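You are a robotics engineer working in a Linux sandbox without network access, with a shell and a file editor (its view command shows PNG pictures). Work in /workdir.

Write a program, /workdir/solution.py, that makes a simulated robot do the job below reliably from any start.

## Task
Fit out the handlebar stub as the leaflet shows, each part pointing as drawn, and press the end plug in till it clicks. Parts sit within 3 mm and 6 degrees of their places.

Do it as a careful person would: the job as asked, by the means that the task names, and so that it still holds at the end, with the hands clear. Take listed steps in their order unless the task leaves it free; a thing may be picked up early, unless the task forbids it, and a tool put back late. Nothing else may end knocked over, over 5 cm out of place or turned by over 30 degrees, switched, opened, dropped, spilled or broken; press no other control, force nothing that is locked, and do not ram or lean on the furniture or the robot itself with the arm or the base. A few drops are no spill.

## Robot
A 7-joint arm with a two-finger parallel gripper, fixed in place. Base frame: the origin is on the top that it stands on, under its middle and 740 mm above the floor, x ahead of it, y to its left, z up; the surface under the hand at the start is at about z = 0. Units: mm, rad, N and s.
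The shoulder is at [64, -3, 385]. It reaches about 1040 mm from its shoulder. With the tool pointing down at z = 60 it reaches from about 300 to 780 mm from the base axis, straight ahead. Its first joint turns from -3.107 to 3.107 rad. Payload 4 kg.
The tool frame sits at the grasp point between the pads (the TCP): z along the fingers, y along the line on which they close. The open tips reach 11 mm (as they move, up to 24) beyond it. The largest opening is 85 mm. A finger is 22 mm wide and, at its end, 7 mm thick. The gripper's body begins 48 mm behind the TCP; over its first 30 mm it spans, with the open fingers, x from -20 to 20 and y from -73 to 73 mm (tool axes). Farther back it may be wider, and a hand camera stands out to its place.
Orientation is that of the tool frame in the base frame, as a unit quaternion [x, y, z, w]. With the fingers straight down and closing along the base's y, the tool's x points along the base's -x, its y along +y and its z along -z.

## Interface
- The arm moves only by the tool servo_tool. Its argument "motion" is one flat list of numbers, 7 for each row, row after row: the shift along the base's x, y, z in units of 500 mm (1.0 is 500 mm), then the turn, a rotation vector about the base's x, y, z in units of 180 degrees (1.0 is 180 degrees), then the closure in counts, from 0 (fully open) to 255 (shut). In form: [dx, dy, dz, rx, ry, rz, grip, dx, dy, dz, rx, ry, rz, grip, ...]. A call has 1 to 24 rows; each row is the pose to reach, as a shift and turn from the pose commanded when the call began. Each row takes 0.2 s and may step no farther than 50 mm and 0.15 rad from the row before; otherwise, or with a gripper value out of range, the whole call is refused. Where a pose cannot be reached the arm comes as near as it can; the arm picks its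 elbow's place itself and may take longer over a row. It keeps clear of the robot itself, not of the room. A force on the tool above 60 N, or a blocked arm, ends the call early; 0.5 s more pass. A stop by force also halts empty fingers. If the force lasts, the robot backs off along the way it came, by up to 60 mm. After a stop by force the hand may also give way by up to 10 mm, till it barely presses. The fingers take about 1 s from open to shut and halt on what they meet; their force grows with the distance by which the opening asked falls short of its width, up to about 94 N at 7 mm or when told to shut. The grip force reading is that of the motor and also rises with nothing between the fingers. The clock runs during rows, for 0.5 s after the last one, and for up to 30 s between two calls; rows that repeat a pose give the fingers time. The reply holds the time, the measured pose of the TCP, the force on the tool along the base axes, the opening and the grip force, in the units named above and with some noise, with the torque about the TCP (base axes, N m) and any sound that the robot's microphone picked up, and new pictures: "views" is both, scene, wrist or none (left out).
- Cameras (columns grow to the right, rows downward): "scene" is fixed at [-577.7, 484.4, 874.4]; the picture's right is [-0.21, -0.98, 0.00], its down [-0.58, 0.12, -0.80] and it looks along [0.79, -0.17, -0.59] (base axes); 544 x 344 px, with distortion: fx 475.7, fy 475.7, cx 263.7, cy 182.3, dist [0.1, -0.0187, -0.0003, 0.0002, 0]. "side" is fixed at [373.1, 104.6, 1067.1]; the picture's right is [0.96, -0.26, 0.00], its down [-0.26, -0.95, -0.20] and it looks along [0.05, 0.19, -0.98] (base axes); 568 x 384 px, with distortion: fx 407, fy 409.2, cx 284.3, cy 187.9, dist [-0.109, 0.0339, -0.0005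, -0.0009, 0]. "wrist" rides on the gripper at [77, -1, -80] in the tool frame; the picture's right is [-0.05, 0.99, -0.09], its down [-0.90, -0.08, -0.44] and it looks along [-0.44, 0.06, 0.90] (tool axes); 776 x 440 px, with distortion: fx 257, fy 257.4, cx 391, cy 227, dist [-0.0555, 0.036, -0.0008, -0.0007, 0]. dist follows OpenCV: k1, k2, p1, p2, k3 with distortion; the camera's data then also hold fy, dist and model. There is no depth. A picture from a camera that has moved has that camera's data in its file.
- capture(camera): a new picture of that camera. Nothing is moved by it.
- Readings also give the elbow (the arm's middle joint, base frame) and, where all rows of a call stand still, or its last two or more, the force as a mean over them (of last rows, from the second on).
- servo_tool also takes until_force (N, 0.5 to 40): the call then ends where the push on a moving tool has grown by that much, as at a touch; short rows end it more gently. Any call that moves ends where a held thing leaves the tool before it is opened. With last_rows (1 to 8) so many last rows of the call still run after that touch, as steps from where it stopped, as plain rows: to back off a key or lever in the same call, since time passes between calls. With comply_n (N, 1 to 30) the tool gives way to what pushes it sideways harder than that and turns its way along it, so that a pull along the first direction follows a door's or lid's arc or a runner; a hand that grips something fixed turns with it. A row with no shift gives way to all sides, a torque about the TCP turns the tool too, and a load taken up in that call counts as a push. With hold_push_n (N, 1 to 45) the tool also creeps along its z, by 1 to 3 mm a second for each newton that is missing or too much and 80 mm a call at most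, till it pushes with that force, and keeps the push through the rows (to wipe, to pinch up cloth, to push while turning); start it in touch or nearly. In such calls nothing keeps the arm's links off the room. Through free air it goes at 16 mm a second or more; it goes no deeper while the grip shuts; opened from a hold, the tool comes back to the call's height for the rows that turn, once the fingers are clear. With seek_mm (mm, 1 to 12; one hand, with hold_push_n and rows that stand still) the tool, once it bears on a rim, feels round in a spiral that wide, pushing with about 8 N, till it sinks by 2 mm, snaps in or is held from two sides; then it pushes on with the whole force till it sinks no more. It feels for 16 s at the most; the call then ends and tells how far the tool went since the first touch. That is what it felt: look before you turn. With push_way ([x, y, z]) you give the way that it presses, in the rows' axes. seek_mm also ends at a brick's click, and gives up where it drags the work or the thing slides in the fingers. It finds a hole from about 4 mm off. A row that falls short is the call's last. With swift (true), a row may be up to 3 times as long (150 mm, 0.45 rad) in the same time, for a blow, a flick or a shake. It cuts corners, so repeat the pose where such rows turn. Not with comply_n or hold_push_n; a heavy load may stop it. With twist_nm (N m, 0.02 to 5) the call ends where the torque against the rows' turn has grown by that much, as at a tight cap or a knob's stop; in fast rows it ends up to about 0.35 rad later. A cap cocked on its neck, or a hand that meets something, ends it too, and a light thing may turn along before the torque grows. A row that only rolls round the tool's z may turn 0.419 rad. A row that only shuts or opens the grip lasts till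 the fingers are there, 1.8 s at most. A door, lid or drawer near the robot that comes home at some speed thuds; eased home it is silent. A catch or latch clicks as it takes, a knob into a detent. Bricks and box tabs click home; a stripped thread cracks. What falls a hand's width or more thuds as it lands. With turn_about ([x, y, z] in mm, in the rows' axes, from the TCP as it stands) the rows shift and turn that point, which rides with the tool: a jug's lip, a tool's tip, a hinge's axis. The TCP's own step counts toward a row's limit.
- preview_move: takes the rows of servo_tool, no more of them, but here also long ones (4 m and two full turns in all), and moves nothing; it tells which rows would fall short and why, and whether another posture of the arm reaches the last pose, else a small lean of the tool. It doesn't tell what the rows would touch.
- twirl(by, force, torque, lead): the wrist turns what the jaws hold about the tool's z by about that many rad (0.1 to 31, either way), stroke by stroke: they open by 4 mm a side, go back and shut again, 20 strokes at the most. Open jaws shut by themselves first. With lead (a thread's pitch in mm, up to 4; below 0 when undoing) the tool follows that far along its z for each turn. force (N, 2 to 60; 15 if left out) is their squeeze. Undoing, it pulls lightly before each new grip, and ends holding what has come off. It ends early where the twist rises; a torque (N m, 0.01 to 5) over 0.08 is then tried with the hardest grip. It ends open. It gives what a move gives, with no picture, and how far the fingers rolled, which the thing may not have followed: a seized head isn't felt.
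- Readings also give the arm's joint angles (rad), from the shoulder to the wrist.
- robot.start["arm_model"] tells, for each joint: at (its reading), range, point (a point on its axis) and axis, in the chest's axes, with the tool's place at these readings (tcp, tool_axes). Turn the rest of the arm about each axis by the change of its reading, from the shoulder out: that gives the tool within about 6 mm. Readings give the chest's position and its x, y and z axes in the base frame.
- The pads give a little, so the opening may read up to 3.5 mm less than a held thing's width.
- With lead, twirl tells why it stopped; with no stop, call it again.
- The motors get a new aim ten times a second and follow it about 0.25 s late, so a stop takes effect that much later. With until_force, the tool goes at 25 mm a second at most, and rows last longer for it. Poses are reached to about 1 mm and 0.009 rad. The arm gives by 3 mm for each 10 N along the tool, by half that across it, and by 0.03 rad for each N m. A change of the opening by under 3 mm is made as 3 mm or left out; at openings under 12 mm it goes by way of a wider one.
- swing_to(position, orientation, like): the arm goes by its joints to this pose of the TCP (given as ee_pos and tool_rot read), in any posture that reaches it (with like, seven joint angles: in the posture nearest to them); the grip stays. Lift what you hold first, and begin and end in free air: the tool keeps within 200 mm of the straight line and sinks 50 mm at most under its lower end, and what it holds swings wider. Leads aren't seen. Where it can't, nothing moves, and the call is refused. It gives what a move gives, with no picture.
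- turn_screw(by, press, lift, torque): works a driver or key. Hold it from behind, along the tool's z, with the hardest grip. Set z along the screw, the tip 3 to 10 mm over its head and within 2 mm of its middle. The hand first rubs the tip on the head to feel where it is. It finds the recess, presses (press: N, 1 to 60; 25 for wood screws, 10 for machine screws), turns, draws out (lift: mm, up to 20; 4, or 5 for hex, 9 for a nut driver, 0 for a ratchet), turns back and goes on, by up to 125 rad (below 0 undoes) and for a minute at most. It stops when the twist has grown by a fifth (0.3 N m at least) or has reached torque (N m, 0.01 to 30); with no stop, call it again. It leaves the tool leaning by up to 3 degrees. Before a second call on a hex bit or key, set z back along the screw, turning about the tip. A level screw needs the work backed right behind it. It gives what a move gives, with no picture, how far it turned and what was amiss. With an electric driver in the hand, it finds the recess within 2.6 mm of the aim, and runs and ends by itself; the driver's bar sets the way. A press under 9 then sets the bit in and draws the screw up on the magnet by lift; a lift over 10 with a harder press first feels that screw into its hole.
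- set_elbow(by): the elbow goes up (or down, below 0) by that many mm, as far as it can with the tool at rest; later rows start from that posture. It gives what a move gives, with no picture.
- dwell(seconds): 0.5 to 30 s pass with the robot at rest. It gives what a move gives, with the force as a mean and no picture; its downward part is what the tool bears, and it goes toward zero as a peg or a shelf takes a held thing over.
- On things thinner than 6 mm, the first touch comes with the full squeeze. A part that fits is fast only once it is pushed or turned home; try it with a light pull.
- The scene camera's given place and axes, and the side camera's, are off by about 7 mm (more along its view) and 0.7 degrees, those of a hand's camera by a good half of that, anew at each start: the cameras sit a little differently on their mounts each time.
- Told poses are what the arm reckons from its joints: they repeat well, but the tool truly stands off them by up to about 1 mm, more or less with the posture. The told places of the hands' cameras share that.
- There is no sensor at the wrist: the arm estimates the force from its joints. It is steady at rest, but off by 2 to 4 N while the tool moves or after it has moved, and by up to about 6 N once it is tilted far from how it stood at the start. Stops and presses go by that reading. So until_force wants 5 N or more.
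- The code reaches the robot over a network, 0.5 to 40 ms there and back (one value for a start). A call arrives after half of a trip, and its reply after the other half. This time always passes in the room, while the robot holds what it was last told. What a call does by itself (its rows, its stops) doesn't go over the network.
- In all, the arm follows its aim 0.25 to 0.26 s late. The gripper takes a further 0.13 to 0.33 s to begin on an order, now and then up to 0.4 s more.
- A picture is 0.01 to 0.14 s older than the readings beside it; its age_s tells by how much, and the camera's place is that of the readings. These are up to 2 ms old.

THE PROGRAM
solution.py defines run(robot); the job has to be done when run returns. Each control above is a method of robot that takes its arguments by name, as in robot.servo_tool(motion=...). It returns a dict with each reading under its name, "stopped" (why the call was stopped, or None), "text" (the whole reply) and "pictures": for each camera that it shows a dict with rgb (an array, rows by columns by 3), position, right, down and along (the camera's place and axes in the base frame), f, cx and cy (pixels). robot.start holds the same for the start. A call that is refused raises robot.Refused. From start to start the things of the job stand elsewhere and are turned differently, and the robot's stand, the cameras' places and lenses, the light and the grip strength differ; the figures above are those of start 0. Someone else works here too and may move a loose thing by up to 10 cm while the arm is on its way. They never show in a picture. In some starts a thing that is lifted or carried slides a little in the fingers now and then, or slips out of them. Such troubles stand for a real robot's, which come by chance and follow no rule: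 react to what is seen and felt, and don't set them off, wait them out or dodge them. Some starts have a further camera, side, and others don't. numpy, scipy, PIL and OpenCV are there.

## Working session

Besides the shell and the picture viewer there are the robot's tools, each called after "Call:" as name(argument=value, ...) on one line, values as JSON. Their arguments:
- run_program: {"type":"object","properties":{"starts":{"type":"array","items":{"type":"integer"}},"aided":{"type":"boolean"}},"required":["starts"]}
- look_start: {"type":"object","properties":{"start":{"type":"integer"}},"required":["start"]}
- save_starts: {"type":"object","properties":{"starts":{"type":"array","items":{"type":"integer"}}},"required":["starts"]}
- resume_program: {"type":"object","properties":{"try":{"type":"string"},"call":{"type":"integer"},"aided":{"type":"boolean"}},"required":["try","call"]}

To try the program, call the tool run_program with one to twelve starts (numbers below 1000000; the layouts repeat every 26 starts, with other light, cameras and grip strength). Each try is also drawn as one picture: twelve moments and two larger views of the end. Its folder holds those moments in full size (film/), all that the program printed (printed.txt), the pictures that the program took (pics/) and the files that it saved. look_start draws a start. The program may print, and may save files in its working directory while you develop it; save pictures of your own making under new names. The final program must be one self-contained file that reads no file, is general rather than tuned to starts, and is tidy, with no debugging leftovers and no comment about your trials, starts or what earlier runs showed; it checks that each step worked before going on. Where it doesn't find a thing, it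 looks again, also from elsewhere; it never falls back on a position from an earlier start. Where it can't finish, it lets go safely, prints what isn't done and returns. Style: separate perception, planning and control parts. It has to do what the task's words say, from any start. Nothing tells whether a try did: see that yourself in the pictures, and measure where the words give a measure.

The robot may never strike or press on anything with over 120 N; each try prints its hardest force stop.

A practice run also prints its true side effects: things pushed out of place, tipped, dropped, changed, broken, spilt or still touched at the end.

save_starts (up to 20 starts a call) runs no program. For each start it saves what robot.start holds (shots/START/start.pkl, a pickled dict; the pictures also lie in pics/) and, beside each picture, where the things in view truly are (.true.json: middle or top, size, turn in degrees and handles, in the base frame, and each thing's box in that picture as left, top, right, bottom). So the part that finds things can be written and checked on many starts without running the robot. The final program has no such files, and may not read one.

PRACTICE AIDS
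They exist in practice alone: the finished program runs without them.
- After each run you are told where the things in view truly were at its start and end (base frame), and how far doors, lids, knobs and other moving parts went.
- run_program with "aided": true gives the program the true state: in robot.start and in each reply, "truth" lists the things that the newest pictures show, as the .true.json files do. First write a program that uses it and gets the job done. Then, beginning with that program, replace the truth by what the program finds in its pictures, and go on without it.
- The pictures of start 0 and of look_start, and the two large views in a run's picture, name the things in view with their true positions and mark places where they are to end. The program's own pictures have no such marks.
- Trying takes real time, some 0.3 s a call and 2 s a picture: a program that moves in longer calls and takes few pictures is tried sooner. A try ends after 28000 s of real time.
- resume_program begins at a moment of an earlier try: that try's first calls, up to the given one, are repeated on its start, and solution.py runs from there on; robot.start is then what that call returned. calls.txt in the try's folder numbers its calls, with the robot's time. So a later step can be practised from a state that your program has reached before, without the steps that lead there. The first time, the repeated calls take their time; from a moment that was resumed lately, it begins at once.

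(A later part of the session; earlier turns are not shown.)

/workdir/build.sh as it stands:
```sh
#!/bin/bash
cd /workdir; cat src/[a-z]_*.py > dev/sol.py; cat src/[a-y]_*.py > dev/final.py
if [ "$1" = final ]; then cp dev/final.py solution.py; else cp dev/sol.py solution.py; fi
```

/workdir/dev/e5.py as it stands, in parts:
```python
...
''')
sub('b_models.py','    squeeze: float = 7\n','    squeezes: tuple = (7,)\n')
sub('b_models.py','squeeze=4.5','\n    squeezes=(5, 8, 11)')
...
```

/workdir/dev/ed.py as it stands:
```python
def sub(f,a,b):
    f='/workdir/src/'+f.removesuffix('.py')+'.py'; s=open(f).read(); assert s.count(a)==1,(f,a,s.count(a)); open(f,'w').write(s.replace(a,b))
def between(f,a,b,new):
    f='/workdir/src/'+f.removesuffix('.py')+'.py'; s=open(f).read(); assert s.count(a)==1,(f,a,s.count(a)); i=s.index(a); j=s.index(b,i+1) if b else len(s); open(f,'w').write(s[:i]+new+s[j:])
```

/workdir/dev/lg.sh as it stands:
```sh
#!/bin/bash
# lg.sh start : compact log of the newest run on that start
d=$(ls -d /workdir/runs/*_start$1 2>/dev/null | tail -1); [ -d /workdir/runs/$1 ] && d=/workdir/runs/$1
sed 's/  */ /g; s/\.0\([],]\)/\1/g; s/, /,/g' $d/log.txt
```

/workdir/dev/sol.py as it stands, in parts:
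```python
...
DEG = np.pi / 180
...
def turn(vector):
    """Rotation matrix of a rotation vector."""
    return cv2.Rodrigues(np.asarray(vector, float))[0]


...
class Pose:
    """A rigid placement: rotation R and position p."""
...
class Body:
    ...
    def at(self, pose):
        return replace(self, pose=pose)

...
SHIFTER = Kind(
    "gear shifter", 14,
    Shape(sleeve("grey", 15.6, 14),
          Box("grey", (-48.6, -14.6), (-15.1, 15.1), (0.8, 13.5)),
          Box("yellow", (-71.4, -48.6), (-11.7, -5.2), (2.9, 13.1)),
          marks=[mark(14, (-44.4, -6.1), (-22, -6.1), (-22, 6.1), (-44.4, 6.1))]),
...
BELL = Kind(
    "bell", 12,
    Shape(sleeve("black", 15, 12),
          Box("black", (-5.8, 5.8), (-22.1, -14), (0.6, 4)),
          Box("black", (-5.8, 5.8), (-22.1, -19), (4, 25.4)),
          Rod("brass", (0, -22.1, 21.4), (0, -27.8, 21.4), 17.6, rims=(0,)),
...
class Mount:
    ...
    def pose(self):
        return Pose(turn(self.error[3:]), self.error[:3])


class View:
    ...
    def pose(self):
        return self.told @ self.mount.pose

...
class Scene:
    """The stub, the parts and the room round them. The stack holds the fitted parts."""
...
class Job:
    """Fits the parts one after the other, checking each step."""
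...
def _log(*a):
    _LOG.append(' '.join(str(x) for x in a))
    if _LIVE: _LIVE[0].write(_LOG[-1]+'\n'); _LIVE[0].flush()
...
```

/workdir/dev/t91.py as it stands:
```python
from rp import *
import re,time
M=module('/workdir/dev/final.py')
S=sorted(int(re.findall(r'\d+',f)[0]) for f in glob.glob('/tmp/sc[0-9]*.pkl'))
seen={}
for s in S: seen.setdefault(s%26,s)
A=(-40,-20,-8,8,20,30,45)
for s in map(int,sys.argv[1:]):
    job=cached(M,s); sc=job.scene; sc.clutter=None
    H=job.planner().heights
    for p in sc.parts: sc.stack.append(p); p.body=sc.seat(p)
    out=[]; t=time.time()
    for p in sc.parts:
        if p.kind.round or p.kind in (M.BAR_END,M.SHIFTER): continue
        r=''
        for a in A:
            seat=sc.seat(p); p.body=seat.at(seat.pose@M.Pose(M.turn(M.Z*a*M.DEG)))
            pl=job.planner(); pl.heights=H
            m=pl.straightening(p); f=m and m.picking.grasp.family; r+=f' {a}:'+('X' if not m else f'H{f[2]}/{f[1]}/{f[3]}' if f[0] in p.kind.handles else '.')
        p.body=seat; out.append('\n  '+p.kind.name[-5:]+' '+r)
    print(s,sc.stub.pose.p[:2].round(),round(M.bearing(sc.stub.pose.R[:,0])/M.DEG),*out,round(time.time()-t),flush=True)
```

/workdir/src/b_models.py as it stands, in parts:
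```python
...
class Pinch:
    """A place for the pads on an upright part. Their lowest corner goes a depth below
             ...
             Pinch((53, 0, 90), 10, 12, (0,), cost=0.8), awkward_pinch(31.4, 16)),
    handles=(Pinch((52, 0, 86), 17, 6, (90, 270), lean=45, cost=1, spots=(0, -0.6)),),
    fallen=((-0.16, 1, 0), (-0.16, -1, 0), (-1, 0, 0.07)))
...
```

```bash
cd /workdir; python - <<'E'
import sys; sys.path.insert(0,'/workdir/dev')
from ed import *
sub('b_models.py',"Pinch((52, 0, 86), 17, 6, (90, 270), lean=45, cost=1, spots=(0, -0.6))","Pinch((51.5, 0, 77), 19, 6, (90, 270), lean=-55, cost=1, spots=(-0.7,))")
E
./build.sh; cat src/f_scene.py; cd dev; timeout 500 python t91.py 0 5
```

```text
# =============================================================================
# Perception: the scene
# =============================================================================

ALL_DIRECTIONS = [np.sqrt(1 - z * z) * heading(2.4 * i) + z * Z
                  for i, z in enumerate(np.linspace(-0.97, 0.97, 36))]


def find_stub(views, near):
    """The stub as the hand's camera shows it round a place, or None."""
    calibrate_on_fingers(views)
    found = []
    for foot in [near, *spot_stub_feet(views)[:4]]:
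        if np.linalg.norm(foot - near) < 350 and any(v.shows(foot[None])[0] for v in views):
            search = Search(STUB, 1.0, views, Palette(views, foot))
            for guess in search.guesses([foot], 0, [np.eye(3)], 2):
                stub = refine(guess, views, (10, 10, 5, 0, 0, 0.2), (5, 3, 2, 1.5))
                found.append((search.merit(stub), stub))
    merit, stub = max(found, key=lambda result: result[0], default=(0, None))
    return stub if merit > 0.25 else None


@dataclass(eq=False)
class Part:
    """One of the leaflet's parts. It has no body while its place isn't known. Tried
    are the grasps by which it was to be stood up so far, attempts count those to mount
    it. It was missed at the places where the hand has gone for it in vain."""

    kind: Kind
    body: Body = None
    tried: tuple = ()
    attempts: int = 0
    missed_at: tuple = ()

    @property
    def upright(self):
        return self.kind.stands(self.body.pose)


@dataclass(frozen=True)
class Play:
    """How far a part may be off along and round three axes, as a rule and after a jolt,
    the blurs with which it is fitted as a rule, and the least support that bears a fit out."""

    usual: tuple
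    jolt: tuple
    blurs: tuple = (3, 2, 1.2, 0.8)
    least: float = 0.27


STANDING = Play((1.5, 1.5, 0.3, 0, 0, 2 * DEG), (10, 10, 0, 0, 0, 0.2))
LYING = Play((1.5, 1.5, 0.4, DEG, DEG, 2 * DEG), (10, 10, 0, 0, 0, 0.2))
IN_HAND = Play((0.1,) * 3 + (0.1 * DEG,) * 3, (7, 0, 7, 0.15, 0.15, 0.15), (1.2, 0.8))
PUSHED = replace(IN_HAND, jolt=(0, 0, 7, 0.05, 0.15, 0))
SQUASHED = replace(IN_HAND, jolt=(0, 0, 10, 0.05, 0.15, 0), least=0.4)
BY_BORE = Play((1.5, 0.5, 1.5) + (1.5 * DEG,) * 3, IN_HAND.jolt, least=0.4)
ON_STUB = Play((0.2, 0.2, 0.15, 0.3 * DEG, 0.3 * DEG, 6 * DEG), (0, 0, 12, 0, 0, 0.25),
               (3, 3, 2, 2, 1.2, 0.8))


class Scene:
    """The stub, the parts and the room round them. The stack holds the fitted parts."""

    def __init__(self, stub, views):
        calibrate_on_fingers(views)
        self.palette = Palette(views, stub.pose.p)
        search = Search(STUB, 1.0, views[::2], self.palette)
        guesses = search.guesses([stub.middle], 0, [np.eye(3)], 1)
        self.stub, = calibrate(guesses or [stub], views, (5, 3, 2, 1.5, 1))
        self.relief = Relief(self.stub.pose.p)
        self.parts, self.stack = [Part(kind) for kind in LEAFLET_ORDER], []
        self.lost_at, self.clutter = [], np.zeros_like(self.relief.nearby)
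        self.find_missing(views)
        found = [p for p in self.loose if p.body.axis[2] > 0.999]
        self.stub, *bodies = calibrate([self.stub] + [p.body for p in found], views, (1.5, 1, 0.7))
        for part, body in zip(found, bodies):
            part.body = body

    @property
    def level(self):
        return self.stub.pose.p[2]

    @property
    def tube_top(self):
        return self.stub.point(TUBE_TOP * Z)

    @property
    def missing(self):
        return [part for part in self.parts if part.body is None]

    @property
    def loose(self):
        return [part for part in self.parts if part.body and part not in self.stack]

    @property
    def due(self):
        """The parts that may go on next."""
        return [part for part in self.parts
                if part not in self.stack and part.kind is LEAFLET_ORDER[len(self.stack)]]

    def bodies(self, but=None):
        return [self.stub] + [p.body for p in self.parts if p.body and p is not but]

    def seat(self, part):
        """The part's body as the leaflet draws it."""
        step = (self.stack.index(part) if part in self.stack
                else LEAFLET_ORDER.index(part.kind, len(self.stack)))
        below = sum(kind.height for kind in LEAFLET_ORDER[:step])
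        height = TUBE_TOP if part.kind is PLUG else COLLAR_TOP + below
        return Body(part.kind.shape, Pose(self.stub.pose.R, self.stub.point(height * Z)),
                    self.stub.scale)

    def overhung_by(self, part):
        """The loose parts that the hand could hardly get at once this one is fitted."""
        outline = self.seat(part).skin
        return [other for other in self.loose if other.kind is not part.kind
                and np.hypot(*(outline - other.body.middle).T[:2]).min() < 30]

    def off_tube(self, body):
        """How far the tube's end is from the line of a part's bore."""
        return np.hypot(*body.pose.local(self.tube_top)[:2])

    def on_tube(self, part):
        return self.off_tube(part.body) < 6 and part.body.bottom < self.tube_top[2] - part.kind.lead

    def yaw_on_stub(self, body):
        return bearing(body.pose.R[:, 0] @ self.stub.pose.R)

    def is_down(self, part):
        """Whether a fitted part rests on the one below. A plug need only stand straight."""
        if part.kind is PLUG:
            return part.kind.tilt(part.body.axis) < 10 * DEG
        return part.body.pose.p[2] < self.seat(part).pose.p[2] + 4

    def sits_well(self, part, share):
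        """Whether a fitted part is down and points right within a share of its tolerance."""
        return self.is_down(part) and (
            part.kind.round or abs(self.yaw_on_stub(part.body)) < share * part.kind.tolerance * DEG)

    def search_for(self, part, views, alone=True):
        return Search(part.kind.shape, self.stub.scale, views, self.palette, self.bodies(part), alone)

    def sight(self, part, body, views):
        """How many times over the views show a body of the part."""
        return sum(view.shows(body.skin, self.bodies(part)).mean() for view in views)

    def locate(self, part, views):
        """The part's body on the top, or None. It is looked for upright, then fallen, then
        leaning on something; the less likely a pose is, the more merit it has to show."""
        search, allowed = self.search_for(part, views), self.relief.top & ~self.clutter
        seeds, best, score = search.seeds(self.relief.places + 8 * Z, allowed, 6), None, 0
        for ups, count, leeway, doubt, enough in (
                ([Z], 1 if part.kind.round else 4, (5, 5, 0, 0, 0, 0.2), 0, 1),
                (part.kind.fallen, 7, (5, 5, 0.3, 0.05, 0.05, 0.2), 0.05, 0.42),
                (ALL_DIRECTIONS, 16, (5, 5, 2, 0.2, 0.2, 0.2), 0.09, 0.33)):
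            rests = [turn_onto(unit(up), Z) for up in ups]
            for guess in search.guesses(seeds[:1 + 24 // len(ups)], self.level, rests, count, 3):
                body = refine(guess, views, leeway, (4, 2.5, 1.5, 1), search.known)
                misses = sum(np.linalg.norm(body.middle - place) < 25 for place in part.missed_at)
                merit = search.merit(body) - doubt - 0.06 * misses
                if (merit > score and allowed[self.relief.index(body.middle)]
                        and self.sight(part, body, views) > 1.4):
                    best, score = body, merit
            if score > enough:
                return best
        return None

    def locate_on_stub(self, part, views):
        """The body of the part that went on last, or None. It may be at any height and
        turn, or hang cocked on the tube's end."""
        search, seat = self.search_for(part, views, alone=False), self.seat(part)
        turns = [seat.pose.R @ turn(Z * yaw) for yaw in ([0] if part.kind.round else ALL_YAWS)]
        level = [Pose(rotation, seat.pose.p + rise * Z) for rotation in turns
                 for rise in np.arange(0, self.tube_top[2] - seat.bottom + 1, 8)]
        on_end = Pose(p=(seat.pose.p[2] - seat.bottom) * Z)
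        cocked = [Pose(turn(heading(side) * tilt * DEG) @ rotation, self.tube_top - 4 * Z) @ on_end
                  for rotation in turns for side in ALL_YAWS[::2] for tilt in (12, 28, 44)]
        bodies = []
        for poses, leeway in ((level, (0.2, 0.2, 1, 0.005, 0.005, 0.2)), (cocked, (1, 1, 1, 0.1, 0.1, 0.2))):
            bodies += [refine(guess, views, leeway, (4, 2.5, 1.5, 1), search.known, guess.pose)
                       for guess in sorted(map(seat.at, poses), key=search.colour_share)[-4:]]
        return search.best(bodies, 0.33)

    def find_missing(self, views):
        """Looks for the parts that are missing, and for those that seem to have moved."""
        for view in views:
            self.relief.carve(view, self.palette)
        moved = [part for part in self.loose if self.sight(part, part.body, views) > 1.5
                 and support(part.body, views, self.bodies(part)) < 0.35]
        plainest_last = BAR_END, RING, GRIP, SHIFTER, BELL, PLUG, LEVER
        for part in sorted(self.missing + moved, key=lambda p: plainest_last.index(p.kind)):
            part.body = self.locate(part, views) or part.body
        if not self.missing:
            self.clutter = np.isfinite(self.relief.heights(self.bodies()))

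    def forget(self, part):
        self.lost_at.append(np.append(part.body.middle[:2], self.level))
        part.body = None

    def watch(self, view):
        """Forgets the loose parts in whose place the view shows the bare top."""
        for part in self.loose:
            inside, others = part.body.point(part.kind.shape.filling[::7]), self.bodies(part)
            seen = view.shows(inside, others)
            bare = sample(self.palette.read(view)[1], view.project(inside[seen]))
            if seen.mean() > 0.5 and bare.mean() > 0.6 and support(part.body, [view], others) < 0.3:
                self.forget(part)

    def follow(self, part, views, play, frame=None, earlier=()):
        """Fits a part anew, also to the earlier views unless it has had a jolt since.
        Tells whether the views bear it out, as far as they show it."""
        others = self.bodies(part)
        frame = frame or Pose(p=part.body.pose.p if part in self.stack else part.body.middle)
        if self.sight(part, part.body, views) < 0.25:
            return True
        body = refine(part.body, [*earlier, *views], play.usual, play.blurs, others, frame)
        nudges = [0 * np.array(play.jolt)] + [sign * n for n in np.diag(play.jolt) if n.any() for sign in (-1, 1)]
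        starts = [frame @ Pose(turn(n[3:]), n[:3]) @ frame.inverse() @ part.body.pose for n in nudges]
        bodies = [body] + [refine(body.at(start), views, np.maximum(np.divide(play.jolt, 4.5), play.usual),
                                  (8, 5, 3, 2, 1.2, 0.8), others, frame) for start in starts]
        shares = list(map(self.search_for(part, views, alone=False).colour_share, bodies))
        bodies = [b for b, share in zip(bodies, shares) if share > shares[0] - 0.25]
        supports = [support(b, views, others) - 0.15 * (b is not body) for b in bodies]
        if max(supports) < play.least:
            return False
        body = bodies[np.argmax(supports)]
        unspun = Pose(turn_onto(part.body.axis, body.axis) @ part.body.pose.R, body.pose.p)
        part.body = body.at(unspun) if part.kind.round else body
        return True

    def check_stack(self, views):
        """Fits the parts on the stub anew. Forgets the last one if it isn't there."""
        last = self.stack[-1]
        for part in self.stack[:-1]:
            if not part.kind.round:
                self.follow(part, views, ON_STUB)
        self.follow(last, views, ON_STUB)
        body = (self.search_for(last, views, alone=False).best([last.body], 0.25)
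                or self.locate_on_stub(last, views))
        if body:
            last.body = body
        else:
            self.forget(self.stack.pop())

    def tube_offset(self, view):
        """How far the tube's end seems to stand off its place from the arm's posture."""
        end = replace(self.stub, shape=TUBE_END)
        seen = refine(end, [view], (0.3, 0.3, 0.12, 0, 0, 0), (2.5, 1.5, 1), self.bodies()[1:])
        return seen.pose.p - end.pose.p
0 [371. 320.] 6 
  lever  -40:X -20:X -8:X 8:X 20:X 30:X 45:X 
  bell  -40:H270/30/-0.5 -20:H270/25/-0.5 -8:H270/25/-0.5 8:H270/25/-0.5 20:H270/30/-0.5 30:H255/30/-0.5 45:H240/30/-0.8 101
5 [346. 262.] -2 
  lever  -40:X -20:X -8:X 8:H90/-50/-0.7 20:X 30:X 45:X 
  bell  -40:H300/25/-0.8 -20:H285/30/-0.5 -8:. 8:. 20:. 30:X 45:X 99
```

```bash
cd /workdir; python - <<'E'
import sys; sys.path.insert(0,'/workdir/dev')
from ed import *
sub('b_models.py',"    handles=(Pinch((51.5, 0, 77), 19, 6, (90, 270), lean=-55, cost=1, spots=(-0.7,)),),\n","")
E
cat > dev/x_turned.py <<'E'

# experiment: mount bell and shifter turned, straighten at the end
_seat=Scene.seat; _OFF={}
def _seat2(self,part):
    b=_seat(self,part)
    return b.at(b.pose@Pose(turn(Z*_OFF.get(part.kind,0)*DEG)))
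Scene.seat=_seat2
_fit=Job.fit
def _fit2(self,count):
    rng=np.random.default_rng(int(abs(self.scene.stub.pose.p[0])*100))
    if count==1:
        _OFF.update({BELL:rng.choice([-25,-12,20,35]),SHIFTER:rng.choice([-15,15])}); _log('!! OFF',{k.name:v for k,v in _OFF.items()})
    if count==8: _OFF.clear()
    _fit(self,count)
Job.fit=_fit2
E
./build.sh; cat dev/sol.py dev/x_turned.py > solution.py
```

```text
(no output)
```

Call:
run_program(starts=[74,35,31,37], aided=true)

```text
start 74: the program ran to its end; ended at 1673 s after 709 calls; force stops 0; side effects: none; picture: runs/083_start74/film.png
truly, at the start (base frame, mm): gear shifter middle [648.0, 197.0, -3.0], turned -42.0 degrees; brake lever middle [636.0, -39.0, 40.0], turned 163.0 degrees; brass bell middle [644.0, 278.0, 9.0], turned 163.0 degrees; lock ring middle [341.0, 155.0, -5.0], turned 111.0 degrees; rubber grip middle [432.0, 309.0, 36.0], turned 26.0 degrees; lock ring middle [648.0, 123.0, -5.0], turned 33.0 degrees; blue bar end middle [440.0, 94.0, 2.0], turned 122.0 degrees; end plug middle [379.0, 269.0, 2.0], turned -163.0 degrees; brass thumb nut middle [215.0, 208.0, 101.0], turned -6.0 degrees
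truly, at the end (base frame, mm): gear shifter middle [479.0, 199.0, 18.0], turned -21.0 degrees; brake lever middle [524.0, 188.0, 75.0], turned -5.0 degrees; brass bell middle [497.0, 180.0, 59.0], turned -36.0 degrees; lock ring middle [504.0, 190.0, 157.0], turned 2.0 degrees; rubber grip middle [504.0, 190.0, 106.0], turned -69.0 degrees; lock ring middle [504.0, 190.0, 56.0], turned 54.0 degrees; blue bar end middle [547.0, 186.0, 172.0], turned -6.0 degrees; end plug middle [504.0, 190.0, 184.0], turned -79.0 degrees; brass thumb nut middle [215.0, 208.0, 101.0], turned -6.0 degrees; clamping flange middle [215.0, 208.0, 88.0], turned -6.0 degrees; felt wheel middle [215.0, 208.0, 74.0], turned -6.0 degrees; worn wheel middle [215.0, 208.0, 56.0], turned -6.0 degrees; handlebar leaflet middle [729.0, 449.0, 116.0], turned 1.0 degrees

start 35: the program ran to its end; ended at 1928 s after 802 calls; force stops 0; side effects: none; picture: runs/083_start35/film.png
truly, at the start (base frame, mm): gear shifter middle [670.0, 9.0, -2.0], turned -61.0 degrees; brake lever middle [633.0, 224.0, 40.0], turned 163.0 degrees; brass bell middle [593.0, 85.0, 10.0], turned 94.0 degrees; lock ring middle [805.0, 149.0, -4.0], turned 159.0 degrees; rubber grip middle [436.0, 208.0, 36.0], turned 177.0 degrees; lock ring middle [375.0, 252.0, -4.0], turned -128.0 degrees; blue bar end middle [497.0, 290.0, 3.0], turned 49.0 degrees; end plug middle [377.0, 116.0, 2.0], turned -33.0 degrees; brass thumb nut middle [202.0, 177.0, 100.0], turned -1.0 degrees; handlebar leaflet middle [642.0, 495.0, 124.0], turned -3.0 degrees; clamping flange middle [202.0, 177.0, 87.0], turned -1.0 degrees; felt wheel middle [202.0, 177.0, 74.0], turned -1.0 degrees; worn wheel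 middle [202.0, 177.0, 56.0], turned -1.0 degrees
truly, at the end (base frame, mm): gear shifter middle [467.0, 190.0, 19.0], turned -16.0 degrees; brake lever middle [511.0, 183.0, 74.0], turned -1.0 degrees; brass bell middle [499.0, 173.0, 58.0], turned 34.0 degrees; lock ring middle [492.0, 183.0, 56.0], turned -155.0 degrees; rubber grip middle [492.0, 183.0, 105.0], turned -13.0 degrees; lock ring middle [492.0, 183.0, 154.0], turned -115.0 degrees; blue bar end middle [534.0, 183.0, 169.0], turned 0.0 degrees; end plug middle [492.0, 183.0, 179.0], turned 27.0 degrees; brass thumb nut middle [202.0, 177.0, 100.0], turned -1.0 degrees; clamping flange middle [202.0, 177.0, 87.0], turned -1.0 degrees; felt wheel middle [202.0, 177.0, 74.0], turned -1.0 degrees; worn wheel middle [202.0, 177.0, 56.0], turned -1.0 degrees; arbor shaft middle [202.0, 177.0, 53.0], turned -1.0 degrees

start 31: the program ran to its end; ended at 1617 s after 662 calls; force stops 0; side effects: none; picture: runs/083_start31/film.png
truly, at the start (base frame, mm): gear shifter middle [704.0, 291.0, 2.0], turned 104.0 degrees; brake lever middle [350.0, 326.0, 49.0], turned -14.0 degrees; brass bell middle [618.0, 208.0, 15.0], turned 166.0 degrees; lock ring middle [486.0, 313.0, 0.0], turned -165.0 degrees; rubber grip middle [175.0, 218.0, 44.0], turned -99.0 degrees; lock ring middle [566.0, 267.0, 0.0], turned 56.0 degrees; blue bar end middle [326.0, 68.0, 7.0], turned 14.0 degrees; end plug middle [509.0, 363.0, 7.0], turned -23.0 degrees; brass thumb nut middle [55.0, 263.0, 100.0], turned -2.0 degrees; clamping flange middle [55.0, 263.0, 88.0], turned -2.0 degrees; felt wheel middle [55.0, 263.0, 75.0], turned -2.0 degrees; worn wheel middle [55.0, 263.0, 58.0],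 turned -2.0 degrees; arbor shaft middle [55.0, 263.0, 55.0], turned -2.0 degrees; handlebar leaflet middle [488.0, 564.0, 133.0], turned -2.0 degrees
truly, at the end (base frame, mm): gear shifter middle [318.0, 270.0, 25.0], turned -18.0 degrees; brake lever middle [367.0, 260.0, 86.0], turned -4.0 degrees; brass bell middle [352.0, 250.0, 69.0], turned 32.0 degrees; lock ring middle [345.0, 261.0, 66.0], turned 13.0 degrees; rubber grip middle [345.0, 261.0, 121.0], turned 26.0 degrees; lock ring middle [346.0, 261.0, 175.0], turned 173.0 degrees; blue bar end middle [392.0, 259.0, 192.0], turned -2.0 degrees; end plug middle [345.0, 261.0, 204.0], turned -135.0 degrees; brass thumb nut middle [55.0, 263.0, 100.0], turned -2.0 degrees; clamping flange middle [55.0, 263.0, 88.0], turned -2.0 degrees; felt wheel middle [55.0, 263.0, 75.0], turned -2.0 degrees; handlebar leaflet middle [488.0, 564.0, 133.0], turned -2.0 degrees; worn wheel middle [55.0, 263.0, 58.0], turned -2.0 degrees

start 37: the program ran to its end; ended at 2074 s after 857 calls; force stops 0; side effects: none; picture: runs/083_start37/film.png
truly, at the start (base frame, mm): gear shifter middle [536.0, -404.0, -2.0], turned -155.0 degrees; brake lever middle [453.0, -377.0, 42.0], turned -108.0 degrees; brass bell middle [295.0, -349.0, 10.0], turned -104.0 degrees; lock ring middle [500.0, -277.0, -4.0], turned 73.0 degrees; rubber grip middle [573.0, -249.0, 37.0], turned -144.0 degrees; lock ring middle [457.0, -85.0, -4.0], turned -51.0 degrees; blue bar end middle [220.0, -165.0, 2.0], turned -54.0 degrees; end plug middle [346.0, -246.0, 2.0], turned -97.0 degrees
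truly, at the end (base frame, mm): gear shifter middle [367.0, -180.0, 19.0], turned -38.0 degrees; brake lever middle [401.0, -212.0, 76.0], turned -52.0 degrees; brass bell middle [378.0, -202.0, 60.0], turned -65.0 degrees; lock ring middle [389.0, -197.0, 159.0], turned 143.0 degrees; rubber grip middle [389.0, -197.0, 108.0], turned 131.0 degrees; lock ring middle [389.0, -197.0, 58.0], turned -133.0 degrees; blue bar end middle [416.0, -231.0, 175.0], turned -51.0 degrees; end plug middle [389.0, -197.0, 186.0], turned 30.0 degrees; brass thumb nut middle [202.0, 25.0, 107.0], turned -52.0 degrees; clamping flange middle [202.0, 25.0, 93.0], turned -52.0 degrees; felt wheel middle [202.0, 25.0, 79.0], turned -52.0 degrees; worn wheel middle [202.0, 25.0, 60.0], turned -52.0 degrees; arbor shaft middle [202.0, 25.0, 57.0], turned -52.0 degrees; handlebar leaflet middle [701.0, -117.0, 115.0], turned -52.0 degrees
```

```bash
cd /workdir; python dev/sm.py 083_
```

```text
083_start31 !np.int64(-15)}, shifter:25, STRAIGHTEN, shifter:15, STRAIGHTEN, shifter:15, STRAIGHTEN, shifter:15, STRAIGHTEN, shifter:15, STRAIGHTEN, shifter:15, lever:-20, bell:45, STRAIGHTEN, bell:25, STRAIGHTEN, bell:25, STRAIGHTEN, bell:25, STRAIGHTEN, bell:25, STRAIGHTEN, bell:25, ring:45, grip:tip, ring:0, !things aren't where, ring:0, end:5, plug:0, snap, !the gear shifter, MB 569 cpu 136 | shifter 0.1/-16.2(-0.5)/0.58 lever 0.1/-1.2(0.4)/0.50 bell 0.0/35.7(1.3)/0.57 ring 0.1/0.0/0.79 grip -0.0/-0.0/0.66 end 0.6/0.0(-0.3)/0.71 plug 0.6/0.0/0.70
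083_start35 !np.int64(-15)}, grip DRAG 0, shifter:25, STRAIGHTEN, shifter:15, STRAIGHTEN, shifter:15, STRAIGHTEN, shifter:15, STRAIGHTEN, shifter:15, STRAIGHTEN, shifter:15, lever:-10, bell DRAG 0, bell:40, STRAIGHTEN, bell:25, STRAIGHTEN, bell:25, STRAIGHTEN, bell:25, STRAIGHTEN, bell:25, STRAIGHTEN, bell:25, ring:40, !slipped out, ring:40, !things aren't where, ring:40, grip:tip, ring:0, end:0, !slipped out, end:0, plug:0, snap, !the gear shifter, MB 577 cpu 190 | shifter -0.0/-14.6(0.7)/0.62 lever 0.1/-0.6(-0.3)/0.55 bell 0.0/34.9(0.2)/0.60 ring 0.3/-0.0/0.70 grip 0.0/-0.0/0.70 end 0.5/1.0(0.3)/0.71 plug 0.1/-0.0/0.81
083_start37 !np.int64(15)}, shifter:15, STRAIGHTEN, shifter:15, STRAIGHTEN, shifter:15, STRAIGHTEN, shifter:15, STRAIGHTEN, shifter:15, STRAIGHTEN, shifter:15, lever:-10, !slipped out, lever:-10, thud, !slipped out, lever>tip, lever:-10, plug DRAG 5, bell:45, !slipped out, bell:45, STRAIGHTEN, bell:25, STRAIGHTEN, bell:25, STRAIGHTEN, bell:25, STRAIGHTEN, bell:25, STRAIGHTEN, bell:25, ring:45, grip:tip, ring:0, !things aren't where, ring:0, end:15, plug:0, snap, !the gear shifter, MB 618 cpu 178 | shifter 0.2/14.5(0.7)/0.51 lever 0.1/-1.0(-0.8)/0.51 bell 0.1/-13.4(-0.2)/0.57 ring 0.0/-0.0/0.69 grip 0.0/0.0/0.66 end 0.4/0.7(-0.0)/0.59 plug 0.8/0.0/0.73
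083_start74 !np.int64(-15)}, shifter:25, STRAIGHTEN, shifter:15, STRAIGHTEN, shifter:15, STRAIGHTEN, shifter:15, STRAIGHTEN, shifter:15, STRAIGHTEN, shifter:15, lever:-10, bell:-10, STRAIGHTEN, lever:-10, STRAIGHTEN, bell:25, STRAIGHTEN, bell:25, STRAIGHTEN, bell:25, STRAIGHTEN, bell:25, STRAIGHTEN, bell:25, ring:45, grip:tip, ring:0, end:0, plug:0, snap, !the gear shifter, MB 527 cpu 132 | shifter 0.2/-15.4(-0.2)/0.51 lever 0.1/0.2(-0.5)/0.56 bell 0.0/-28.7(1.5)/0.50 ring 0.0/-0.0/0.63 grip 0.0/-0.0/0.65 end 0.3/0.1(0.4)/0.63 plug 1.3/0.0/0.78
```

```bash
cd /workdir; cat >> dev/x_turned.py <<'E'
_corr=Job.correction
Job.correction=lambda self: None if _OFF else _corr(self)
E
./build.sh; cat dev/sol.py dev/x_turned.py > solution.py
```

```text
(no output)
```

Call:
run_program(starts=[26,40,43,33], aided=true)

```text
start 26: the program ran to its end; ended at 1105 s after 448 calls; force stops 0; side effects: none; picture: runs/084_start26/film.png
truly, at the start (base frame, mm): gear shifter middle [436.0, 219.0, 7.0], turned 64.0 degrees; brake lever middle [479.0, 441.0, 50.0], turned -68.0 degrees; brass bell middle [288.0, 412.0, 19.0], turned -139.0 degrees; lock ring middle [657.0, 321.0, 5.0], turned -64.0 degrees; rubber grip middle [143.0, 333.0, 45.0], turned 31.0 degrees; lock ring middle [538.0, 163.0, 5.0], turned 38.0 degrees; blue bar end middle [617.0, 238.0, 11.0], turned 12.0 degrees; end plug middle [382.0, 394.0, 11.0], turned -112.0 degrees; brass thumb nut middle [83.0, 282.0, 110.0], turned 6.0 degrees
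truly, at the end (base frame, mm): gear shifter middle [344.0, 318.0, 28.0], turned 6.0 degrees; brake lever middle [390.0, 327.0, 84.0], turned 21.0 degrees; brass bell middle [373.0, 308.0, 68.0], turned 7.0 degrees; lock ring middle [371.0, 320.0, 166.0], turned 76.0 degrees; rubber grip middle [371.0, 320.0, 116.0], turned -121.0 degrees; lock ring middle [371.0, 320.0, 66.0], turned -31.0 degrees; blue bar end middle [414.0, 325.0, 182.0], turned 6.0 degrees; end plug middle [371.0, 320.0, 193.0], turned 119.0 degrees; brass thumb nut middle [83.0, 282.0, 110.0], turned 6.0 degrees; clamping flange middle [83.0, 282.0, 97.0], turned 6.0 degrees; felt wheel middle [83.0, 282.0, 83.0], turned 6.0 degrees; worn wheel middle [83.0, 282.0, 65.0], turned 6.0 degrees; handlebar leaflet middle [461.0, 635.0, 136.0], turned 5.0 degrees; arbor shaft middle [83.0, 282.0, 62.0], turned 6.0 degrees

start 40: the program ran to its end; ended at 1299 s after 516 calls; force stops 0; side effects: none; picture: runs/084_start40/film.png
truly, at the start (base frame, mm): gear shifter middle [711.0, 252.0, -2.0], turned -36.0 degrees; brake lever middle [326.0, 179.0, 41.0], turned 43.0 degrees; brass bell middle [502.0, 109.0, 10.0], turned 97.0 degrees; lock ring middle [444.0, 334.0, -3.0], turned -94.0 degrees; rubber grip middle [518.0, 180.0, 36.0], turned 146.0 degrees; lock ring middle [493.0, 341.0, -3.0], turned 126.0 degrees; blue bar end middle [556.0, -13.0, 3.0], turned 12.0 degrees; end plug middle [619.0, 287.0, 3.0], turned 110.0 degrees
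truly, at the end (base frame, mm): gear shifter middle [429.0, 219.0, 19.0], turned 2.0 degrees; brake lever middle [475.0, 217.0, 75.0], turned -9.0 degrees; brass bell middle [456.0, 208.0, 59.0], turned 2.0 degrees; lock ring middle [456.0, 220.0, 57.0], turned 26.0 degrees; rubber grip middle [456.0, 220.0, 106.0], turned 27.0 degrees; lock ring middle [456.0, 220.0, 155.0], turned 175.0 degrees; blue bar end middle [498.0, 222.0, 171.0], turned 2.0 degrees; end plug middle [456.0, 220.0, 182.0], turned -53.0 degrees; brass thumb nut middle [166.0, 198.0, 100.0], turned 2.0 degrees; clamping flange middle [166.0, 198.0, 87.0], turned 2.0 degrees; felt wheel middle [166.0, 198.0, 74.0], turned 2.0 degrees; worn wheel middle [166.0, 198.0, 56.0], turned 2.0 degrees; arbor shaft middle [166.0, 198.0, 53.0], turned 2.0 degrees; handlebar leaflet middle [535.0, 524.0, 134.0], turned 1.0 degrees

start 43: the program ran to its end; ended at 1434 s after 568 calls; force stops 0; side effects: none; picture: runs/084_start43/film.png
truly, at the start (base frame, mm): gear shifter middle [781.0, 123.0, 0.0], turned -54.0 degrees; brake lever middle [500.0, 192.0, 42.0], turned -33.0 degrees; brass bell middle [544.0, 108.0, 12.0], turned -87.0 degrees; lock ring middle [468.0, 357.0, -2.0], turned 19.0 degrees; rubber grip middle [388.0, 355.0, 37.0], turned -163.0 degrees; lock ring middle [597.0, 304.0, -2.0], turned 158.0 degrees; blue bar end middle [629.0, 221.0, 4.0], turned 50.0 degrees; end plug middle [431.0, 250.0, 4.0], turned -5.0 degrees; brass thumb nut middle [229.0, 258.0, 110.0], turned -2.0 degrees; clamping flange middle [229.0, 258.0, 96.0], turned -2.0 degrees; felt wheel middle [229.0, 258.0, 82.0], turned -2.0 degrees; worn wheel middle [229.0,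 258.0, 63.0], turned -2.0 degrees; arbor shaft middle [229.0, 258.0, 60.0], turned -2.0 degrees; arbor leaflet middle [121.0, 581.0, 137.0], turned -2.0 degrees; scrap tray middle [57.0, 379.0, 7.0], turned 3.0 degrees; new wheel middle [50.0, 265.0, 3.0], turned -15.0 degrees
truly, at the end (base frame, mm): gear shifter middle [493.0, 256.0, 20.0], turned 0.0 degrees; brake lever middle [538.0, 252.0, 75.0], turned -14.0 degrees; brass bell middle [518.0, 245.0, 59.0], turned -3.0 degrees; lock ring middle [519.0, 257.0, 57.0], turned -60.0 degrees; rubber grip middle [519.0, 257.0, 106.0], turned 87.0 degrees; lock ring middle [519.0, 257.0, 154.0], turned 143.0 degrees; blue bar end middle [561.0, 256.0, 169.0], turned -1.0 degrees; end plug middle [519.0, 257.0, 180.0], turned 53.0 degrees; brass thumb nut middle [229.0, 258.0, 110.0], turned -2.0 degrees; clamping flange middle [229.0, 258.0, 96.0], turned -2.0 degrees; felt wheel middle [229.0, 258.0, 82.0], turned -2.0 degrees; worn wheel middle [229.0, 258.0, 63.0], turned -2.0 degrees; arbor shaft middle [229.0, 258.0, 60.0], turned -2.0 degrees; handlebar leaflet middle [689.0, 536.0, 137.0], turned -4.0 degrees

start 33: the program ran to its end; ended at 1380 s after 522 calls; force stops 0; side effects: none; picture: runs/084_start33/film.png
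truly, at the start (base frame, mm): gear shifter middle [101.0, -415.0, 2.0], turned 57.0 degrees; brake lever middle [398.0, -314.0, 49.0], turned -99.0 degrees; brass bell middle [120.0, -337.0, 15.0], turned -96.0 degrees; lock ring middle [367.0, -481.0, 0.0], turned 93.0 degrees; rubber grip middle [167.0, -220.0, 44.0], turned 162.0 degrees; lock ring middle [93.0, -519.0, 0.0], turned -139.0 degrees; blue bar end middle [375.0, -93.0, 7.0], turned 77.0 degrees; end plug middle [333.0, -299.0, 7.0], turned -70.0 degrees; brass thumb nut middle [231.0, -4.0, 99.0], turned -83.0 degrees; clamping flange middle [231.0, -4.0, 87.0], turned -83.0 degrees; felt wheel middle [231.0, -4.0, 74.0], turned -83.0 degrees; worn wheel middle [231.0, -4.0, 57.0], turned -83.0 degrees; arbor shaft middle [231.0, -4.0, 54.0], turned -83.0 degrees; handlebar leaflet middle [599.0, -382.0, 122.0], turned -83.0 degrees; arbor leaflet middle [533.0, 154.0, 122.0], turned -83.0 degrees
truly, at the end (base frame, mm): gear shifter middle [266.0, -263.0, 25.0], turned -69.0 degrees; brake lever middle [279.0, -312.0, 86.0], turned -83.0 degrees; brass bell middle [263.0, -292.0, 69.0], turned -84.0 degrees; lock ring middle [276.0, -290.0, 66.0], turned 106.0 degrees; rubber grip middle [276.0, -290.0, 121.0], turned -17.0 degrees; lock ring middle [276.0, -290.0, 175.0], turned 40.0 degrees; blue bar end middle [283.0, -337.0, 192.0], turned -82.0 degrees; end plug middle [276.0, -290.0, 204.0], turned -139.0 degrees; brass thumb nut middle [231.0, -4.0, 99.0], turned -83.0 degrees; clamping flange middle [231.0, -4.0, 87.0], turned -83.0 degrees; felt wheel middle [231.0, -4.0, 74.0], turned -83.0 degrees; worn wheel middle [231.0, -4.0, 57.0], turned -83.0 degrees; handlebar leaflet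 middle [599.0, -382.0, 122.0], turned -83.0 degrees
```

```bash
cd /workdir; python dev/sm.py 084_; for s in 26 40 43 33; do echo == $s; dev/lg.sh 084_start$s | grep -n "OFF\|STRAIGHTEN\|PLAN\|follow stub \(gear\|brake\|bell\)" | sed 's/ d \[.*off/ off/; s/merit.*| err/|/' | tail -32 | cut -c1-150; done
```

```text
084_start26 !np.int64(-15)}, shifter:25, lever:-10, bell:-15, !things aren't where, bell DRAG 0, bell:45, ring:45, grip:tip, ring:0, end:0, STRAIGHTEN, shifter:20, STRAIGHTEN, NOPLAN, plug:5, STRAIGHTEN, NOPLAN, snap, STRAIGHTEN, NOPLAN, !the brake lever, MB 486 cpu 151 | shifter 0.0/-0.2(-0.5)/0.45 lever 0.1/15.8(0.6)/0.54 bell 0.1/2.0(0.8)/0.60 ring 0.1/0.0/0.69 grip 0.0/-0.0/0.68 end 0.7/0.1(-0.2)/0.66 plug 1.0/0.0/0.75
084_start33 !np.int64(15)}, shifter DRAG 0, shifter:45, thud, !slipped out, shifter>tip, !slid in, shifter DRAG 0, shifter:45, lever:-10, bell:-15, ring:45, grip:tip, ring:0, !slid in, end:0, STRAIGHTEN, NOPLAN, STRAIGHTEN, bell:30, STRAIGHTEN, NOPLAN, plug:20, STRAIGHTEN, NOPLAN, snap, STRAIGHTEN, NOPLAN, !the gear shifter, MB 503 cpu 225 | shifter -0.0/14.6(0.3)/0.60 lever 0.1/-0.4(-0.6)/0.48 bell 0.0/0.1(0.8)/0.60 ring 0.1/-0.0/0.75 grip 0.0/0.0/0.74 end 1.2/1.0(-0.3)/0.71 plug 0.9/-0.0/0.77
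084_start40 !np.int64(15)}, shifter:25, lever:0, bell DRAG 0, bell:30, ring:40, grip:tip, ring:0, end:0, !slipped out, end:0, STRAIGHTEN, shifter:15, STRAIGHTEN, NOPLAN, STRAIGHTEN, bell:25, STRAIGHTEN, NOPLAN, plug:0, STRAIGHTEN, NOPLAN, snap, STRAIGHTEN, NOPLAN, !the brake lever, MB 541 cpu 176 | shifter 0.0/0.5(0.7)/0.59 lever 0.0/-11.3(-0.0)/0.65 bell 0.0/-0.2/0.63 ring 0.3/0.0/0.79 grip 0.0/0.0/0.75 end 1.3/-0.2(0.1)/0.66 plug 0.4/0.0/0.78
084_start43 !np.int64(15)}, plug DRAG 0, shifter:25, lever:-10, !slipped out, lever>tip, !slipped out, lever>tip, lever:-10, bell:30, ring:40, grip:tip, ring:5, end:0, !slid in, STRAIGHTEN, shifter:20, STRAIGHTEN, NOPLAN, STRAIGHTEN, bell:30, STRAIGHTEN, NOPLAN, plug:0, STRAIGHTEN, NOPLAN, snap, STRAIGHTEN, NOPLAN, !the brake lever, MB 511 cpu 193 | shifter 0.0/2.9(0.7)/0.51 lever 0.1/-10.9(0.9)/0.59 bell 0.0/-0.6(0.2)/0.60 ring 0.1/-0.0/0.72 grip 0.0/0.0/0.69 end 0.7/1.0(-0.3)/0.68 plug 1.2/-0.0/0.76
== 26
374: follow stub bell off 0.0 -13.1 | [-0.9,-0.1,-1.6] yaw 0.6 tilt 0/0
376:PLAN lock ring stub [((0,0,5),0,0,0) open 48 n2 c0.00 at [658,321,-2] tilt 0] [((0,0,5),0,0,0) open 39 n2 c0.20 at [371,320,160] tilt 0] 0.1s
428: follow stub gear shifter off 0.1 -16.1 | [-0.1,-1,-1.9] yaw -0.4 tilt 0/0
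429: follow stub brake lever off 0.0 0.5 | [0,-1.9,-1.8] yaw 0.2 tilt 1/0
430: follow stub bell off 0.0 -12.9 | [-0.9,-0.1,-1.6] yaw 0.8 tilt 0/0
432:PLAN bar end stub [((0,0,12),0,165,0) open 49 n2 c0.00 at [575,229,-2] tilt 0] [((0,0,12),0,165,0) open 40 n2 c0.20 at [371,320,169] tilt 0] 0.4s
482: follow stub gear shifter off 0.1 -16.0 | [-0.1,-1,-1.9] yaw -0.2 tilt 0/0
483: follow stub brake lever off 0.1 0.0 | [-0.1,-1.9,-1.6] yaw -0.3 tilt 0/0
484: follow stub bell off 0.0 -13.0 | [-0.9,-0.1,-1.6] yaw 0.7 tilt 0/0
486:STRAIGHTEN gear shifter
487:PLAN gear shifter stub [((-42,0,7),20,180,-0.6) open 38 n3 c0.50 at [371,320,19] tilt 0] [((-42,0,7),20,180,-0.6) open 38 n3 c0.50 at [371,320,19]
494: follow stub gear shifter off 0.1 -15.5 | [-0.1,-1.2,-1.9] yaw 0.2 tilt 0/0
498: follow stub gear shifter off 0.2 -15.6 | [-0.1,-1.2,-1.9] yaw 0.1 tilt 0/0
501: follow stub gear shifter off 0.2 -15.6 | [-0,-1.1,-1.8] yaw 0.1 tilt 0/0
504: follow stub gear shifter off 0.5 -15.6 | [0.2,-1.2,-1.3] yaw 0.1 tilt 1/0
508: follow stub gear shifter off 0.6 -15.8 | [0.3,-1.2,-1] yaw -0.1 tilt 1/0
523: follow stub gear shifter off 0.0 -0.2 | [0.9,0.2,-2] yaw -0.5 tilt 0/0
524: follow stub brake lever off 0.1 15.1 | [-0.9,-1.8,-1.5] yaw -0.2 tilt 0/0
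525: follow stub bell off 0.1 1.0 | [0.8,-0.1,-1.6] yaw -0.3 tilt 0/0
527:STRAIGHTEN brake lever
528:PLAN NONE 11.8s
529:PLAN end plug stub [((0,0,4),5,0,0) open 45 n2 c0.19 at [382,394,12] tilt 0] [((0,0,4),5,0,0) open 36 n2 c0.20 at [371,320,198] tilt 0] 1.0s
582: follow stub gear shifter off 0.0 -0.3 | [0.8,0.3,-2] yaw -0.6 tilt 0/0
583: follow stub brake lever off 0.1 15.8 | [-1.1,-1.4,-1.4] yaw 0.6 tilt 0/0
584: follow stub bell off 0.1 1.7 | [1,-0.1,-1.6] yaw 0.5 tilt 0/0
587:STRAIGHTEN brake lever
588:PLAN NONE 12.1s
611: follow stub gear shifter off 0.0 -0.2 | [0.8,0.3,-2] yaw -0.5 tilt 0/0
612: follow stub brake lever off 0.1 15.8 | [-1,-1.4,-1.4] yaw 0.6 tilt 0/0
613: follow stub bell off 0.1 2.0 | [1.1,-0.1,-1.5] yaw 0.8 tilt 0/0
616:STRAIGHTEN brake lever
617:PLAN NONE 11.9s
== 40
542: follow stub gear shifter off 0.0 15.3 | [1.4,-0,-0.7] yaw 0.5 tilt 0/0
545: follow stub gear shifter off 0.1 15.2 | [1.5,0,-0.6] yaw 0.4 tilt 0/0
548: follow stub gear shifter off 0.2 14.9 | [1.5,0,-0.5] yaw 0.2 tilt 0/0
551: follow stub gear shifter off 0.2 14.9 | [1.6,-0.2,-0.5] yaw 0.2 tilt 0/0
566: follow stub gear shifter off -0.0 0.3 | [0.5,0.4,-0.7] yaw 0.5 tilt 0/0
567: follow stub brake lever off 0.0 -13.2 | [-0.8,3.2,-1.1] yaw 1.0 tilt 0/0
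568: follow stub bell off 0.0 -25.5 | [-1.4,-0.5,-0.9] yaw 0.8 tilt 0/0
570:STRAIGHTEN brake lever
571:PLAN NONE 11.3s
572:STRAIGHTEN bell
573:PLAN bell stub [((0,-26,21.4),25,270,-0.5) open 42 n3 c0.50 at [456,220,40] tilt 0] [((0,-26,21.4),25,270,-0.5) open 42 n3 c0.50 at [455,220,40] t
578: follow stub bell off 0.0 -25.9 | [-1.4,-0.4,-0.9] yaw 0.4 tilt 0/0
582: follow stub bell off 0.1 -25.6 | [-1.3,-0.3,-0.8] yaw 0.7 tilt 0/0
585: follow stub bell off 0.3 -25.2 | [-1.1,-0.1,-0.5] yaw 1.0 tilt 1/0
588: follow stub bell off 0.5 -25.5 | [-1.1,0.1,-0.3] yaw 0.7 tilt 1/0
591: follow stub bell off 0.6 -26.0 | [-1,0,-0.2] yaw 0.3 tilt 1/0
609: follow stub gear shifter off -0.0 0.4 | [0.4,0.4,-0.7] yaw 0.7 tilt 0/0
610: follow stub brake lever off 0.0 -11.0 | [-0.4,3,-1.2] yaw 0.2 tilt 0/0
611: follow stub bell off 0.0 0.2 | [0.5,0.1,-0.9] yaw 0.5 tilt 0/0
613:STRAIGHTEN brake lever
614:PLAN NONE 11.8s
615:PLAN end plug stub [((0,0,4),0,0,0) open 44 n2 c0.00 at [619,287,5] tilt 0] [((0,0,4),0,0,0) open 35 n2 c0.20 at [455,220,188] tilt 0] 0.1s
670: follow stub gear shifter off 0.0 0.5 | [0.3,0.3,-0.7] yaw 0.8 tilt 0/0
671: follow stub brake lever off 0.0 -11.3 | [-0.5,3,-1.1] yaw -0.1 tilt 0/0
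672: follow stub bell off 0.0 -0.3 | [0.3,0,-0.9] yaw -0.1 tilt 0/0
675:STRAIGHTEN brake lever
676:PLAN NONE 12.3s
700: follow stub gear shifter off 0.0 0.5 | [0.2,0.3,-0.7] yaw 0.7 tilt 0/0
701: follow stub brake lever off 0.0 -11.3 | [-0.5,3,-1.1] yaw -0.0 tilt 0/0
702: follow stub bell off 0.0 -0.2 | [0.4,-0,-0.9] yaw 0.0 tilt 0/0
705:STRAIGHTEN brake lever
706:PLAN NONE 12.0s
== 43
610: follow stub gear shifter off 0.1 16.0 | [1.2,-0.4,-0.2] yaw 0.8 tilt 0/0
613: follow stub gear shifter off 0.1 15.9 | [1.1,-0.3,-0.2] yaw 0.6 tilt 0/0
616: follow stub gear shifter off 0.3 15.9 | [1.2,-0.3,0] yaw 0.6 tilt 0/0
619: follow stub gear shifter off 0.4 16.0 | [1.4,0.4,0.2] yaw -0.3 tilt 1/0
634: follow stub gear shifter off 0.0 0.4 | [-0.1,0.1,-0.3] yaw 0.1 tilt 0/0
635: follow stub brake lever off 0.1 -13.4 | [-1.2,2.7,-1] yaw 0.4 tilt 0/0
636: follow stub bell off 0.1 -18.6 | [-1.8,-1,-0.4] yaw 2.2 tilt 0/0
638:STRAIGHTEN brake lever
639:PLAN NONE 12.0s
640:STRAIGHTEN bell
641:PLAN bell stub [((0,-25,21.4),30,270,0) open 41 n3 c0.50 at [519,256,41] tilt 0] [((0,-25,21.4),30,270,0) open 41 n3 c0.50 at [519,257,41] tilt 0]
646: follow stub bell off 0.1 -20.2 | [-2.1,-0.9,-0.3] yaw 0.6 tilt 0/0
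650: follow stub bell off 0.2 -19.7 | [-1.9,-0.7,-0.2] yaw 1.0 tilt 0/0
653: follow stub bell off 0.3 -19.4 | [-1.8,-0.6,-0.1] yaw 1.4 tilt 0/0
656: follow stub bell off 0.4 -19.3 | [-1.7,-0.5,0.1] yaw 1.5 tilt 1/0
659: follow stub bell off 0.6 -19.4 | [-0.6,-0.3,-0.7] yaw 1.3 tilt 1/0
677: follow stub gear shifter off 0.0 2.8 | [0,0.6,-0.3] yaw 0.6 tilt 0/0
678: follow stub brake lever off 0.1 -11.5 | [-0.9,2.6,-1] yaw 0.2 tilt 0/0
679: follow stub bell off -0.0 -0.9 | [-0.7,-0.3,-0.4] yaw -0.2 tilt 0/0
681:STRAIGHTEN brake lever
682:PLAN NONE 12.3s
683:PLAN end plug stub [((0,0,4),0,0,0) open 44 n2 c0.00 at [369,155,6] tilt 0] [((0,0,4),0,0,0) open 35 n2 c0.20 at [519,257,185] tilt 0] 0.1s
738: follow stub gear shifter off 0.0 2.8 | [-0.1,0.6,-0.2] yaw 0.6 tilt 0/0
739: follow stub brake lever off 0.1 -10.8 | [-0.9,2.8,-1] yaw 0.9 tilt 0/0
740: follow stub bell off -0.0 -0.8 | [-0.6,-0.3,-0.4] yaw -0.0 tilt 0/0
743:STRAIGHTEN brake lever
744:PLAN NONE 12.5s
768: follow stub gear shifter off 0.0 2.9 | [-0.1,0.6,-0.2] yaw 0.7 tilt 0/0
769: follow stub brake lever off 0.1 -10.9 | [-0.9,2.8,-1] yaw 0.9 tilt 0/0
770: follow stub bell off 0.0 -0.6 | [-0.5,-0.4,-0.4] yaw 0.2 tilt 0/0
773:STRAIGHTEN brake lever
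774:PLAN NONE 12.1s
== 33
534: follow stub gear shifter off -0.0 14.2 | [0.9,-1.8,-1.2] yaw -0.1 tilt 0/0
535: follow stub brake lever off -0.0 -0.7 | [-0.3,-0.7,-1.1] yaw 1.0 tilt 0/0
536: follow stub bell off -0.0 -23.9 | [0.7,0.9,-1.4] yaw 0.8 tilt 0/0
538:PLAN bar end stub [((0,0,12),0,165,0) open 52 n2 c0.00 at [366,-139,-6] tilt 0] [((0,0,12),0,165,0) open 43 n2 c0.20 at [278,-290,179] tilt 0] 0.3
587: follow stub gear shifter off -0.0 14.2 | [0.8,-1.7,-1.2] yaw -0.1 tilt 0/0
588: follow stub brake lever off 0.0 -1.4 | [-0.3,-0.6,-0.9] yaw 0.3 tilt 0/0
589: follow stub bell off -0.0 -23.6 | [0.8,0.8,-1.4] yaw 1.1 tilt 0/0
591:STRAIGHTEN gear shifter
592:PLAN NONE 11.6s
593:STRAIGHTEN bell
594:PLAN bell stub [((0,-26,21.4),30,285,-0.5) open 45 n3 c0.50 at [278,-290,47] tilt 0] [((0,-26,21.4),30,285,-0.5) open 45 n3 c0.50 at [278,-290,47]
599: follow stub bell off 0.0 -23.3 | [0.8,0.7,-1.3] yaw 1.4 tilt 0/0
603: follow stub bell off 0.1 -23.7 | [0.9,0.8,-1.3] yaw 1.0 tilt 0/0
606: follow stub bell off 0.2 -23.9 | [1.1,0.7,-1.1] yaw 0.8 tilt 0/0
609: follow stub bell off 0.4 -24.1 | [1.2,0.7,-0.8] yaw 0.6 tilt 1/0
612: follow stub bell off 0.6 -25.5 | [1.4,1,-0.6] yaw 0.2 tilt 1/0
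630: follow stub gear shifter off -0.0 14.6 | [0.6,-1.8,-1.1] yaw 0.3 tilt 0/0
631: follow stub brake lever off 0.0 -0.2 | [-1.3,0.5,-0.9] yaw -0.5 tilt 0/0
632: follow stub bell off 0.0 0.0 | [1.4,-1.4,-1.3] yaw 0.8 tilt 0/0
634:STRAIGHTEN gear shifter
635:PLAN NONE 11.5s
636:PLAN end plug stub [((0,0,4),20,0,0) open 47 n2 c0.44 at [334,-299,9] tilt 0] [((0,0,4),20,0,0) open 38 n2 c0.20 at [278,-290,210] tilt 0] 4.7s
684: follow stub gear shifter off -0.0 14.6 | [0.6,-1.8,-1.1] yaw 0.3 tilt 0/0
685: follow stub brake lever off 0.1 -0.1 | [-1.3,0.5,-0.9] yaw -0.4 tilt 0/0
686: follow stub bell off 0.0 0.0 | [1.3,-1.4,-1.3] yaw 0.7 tilt 0/0
689:STRAIGHTEN gear shifter
690:PLAN NONE 11.6s
712: follow stub gear shifter off -0.0 14.6 | [0.6,-1.8,-1.1] yaw 0.3 tilt 0/0
713: follow stub brake lever off 0.1 -0.4 | [-1.3,0.5,-0.8] yaw -0.6 tilt 0/0
714: follow stub bell off 0.0 0.1 | [1.3,-1.4,-1.3] yaw 0.8 tilt 0/0
717:STRAIGHTEN gear shifter
718:PLAN NONE 11.8s
```

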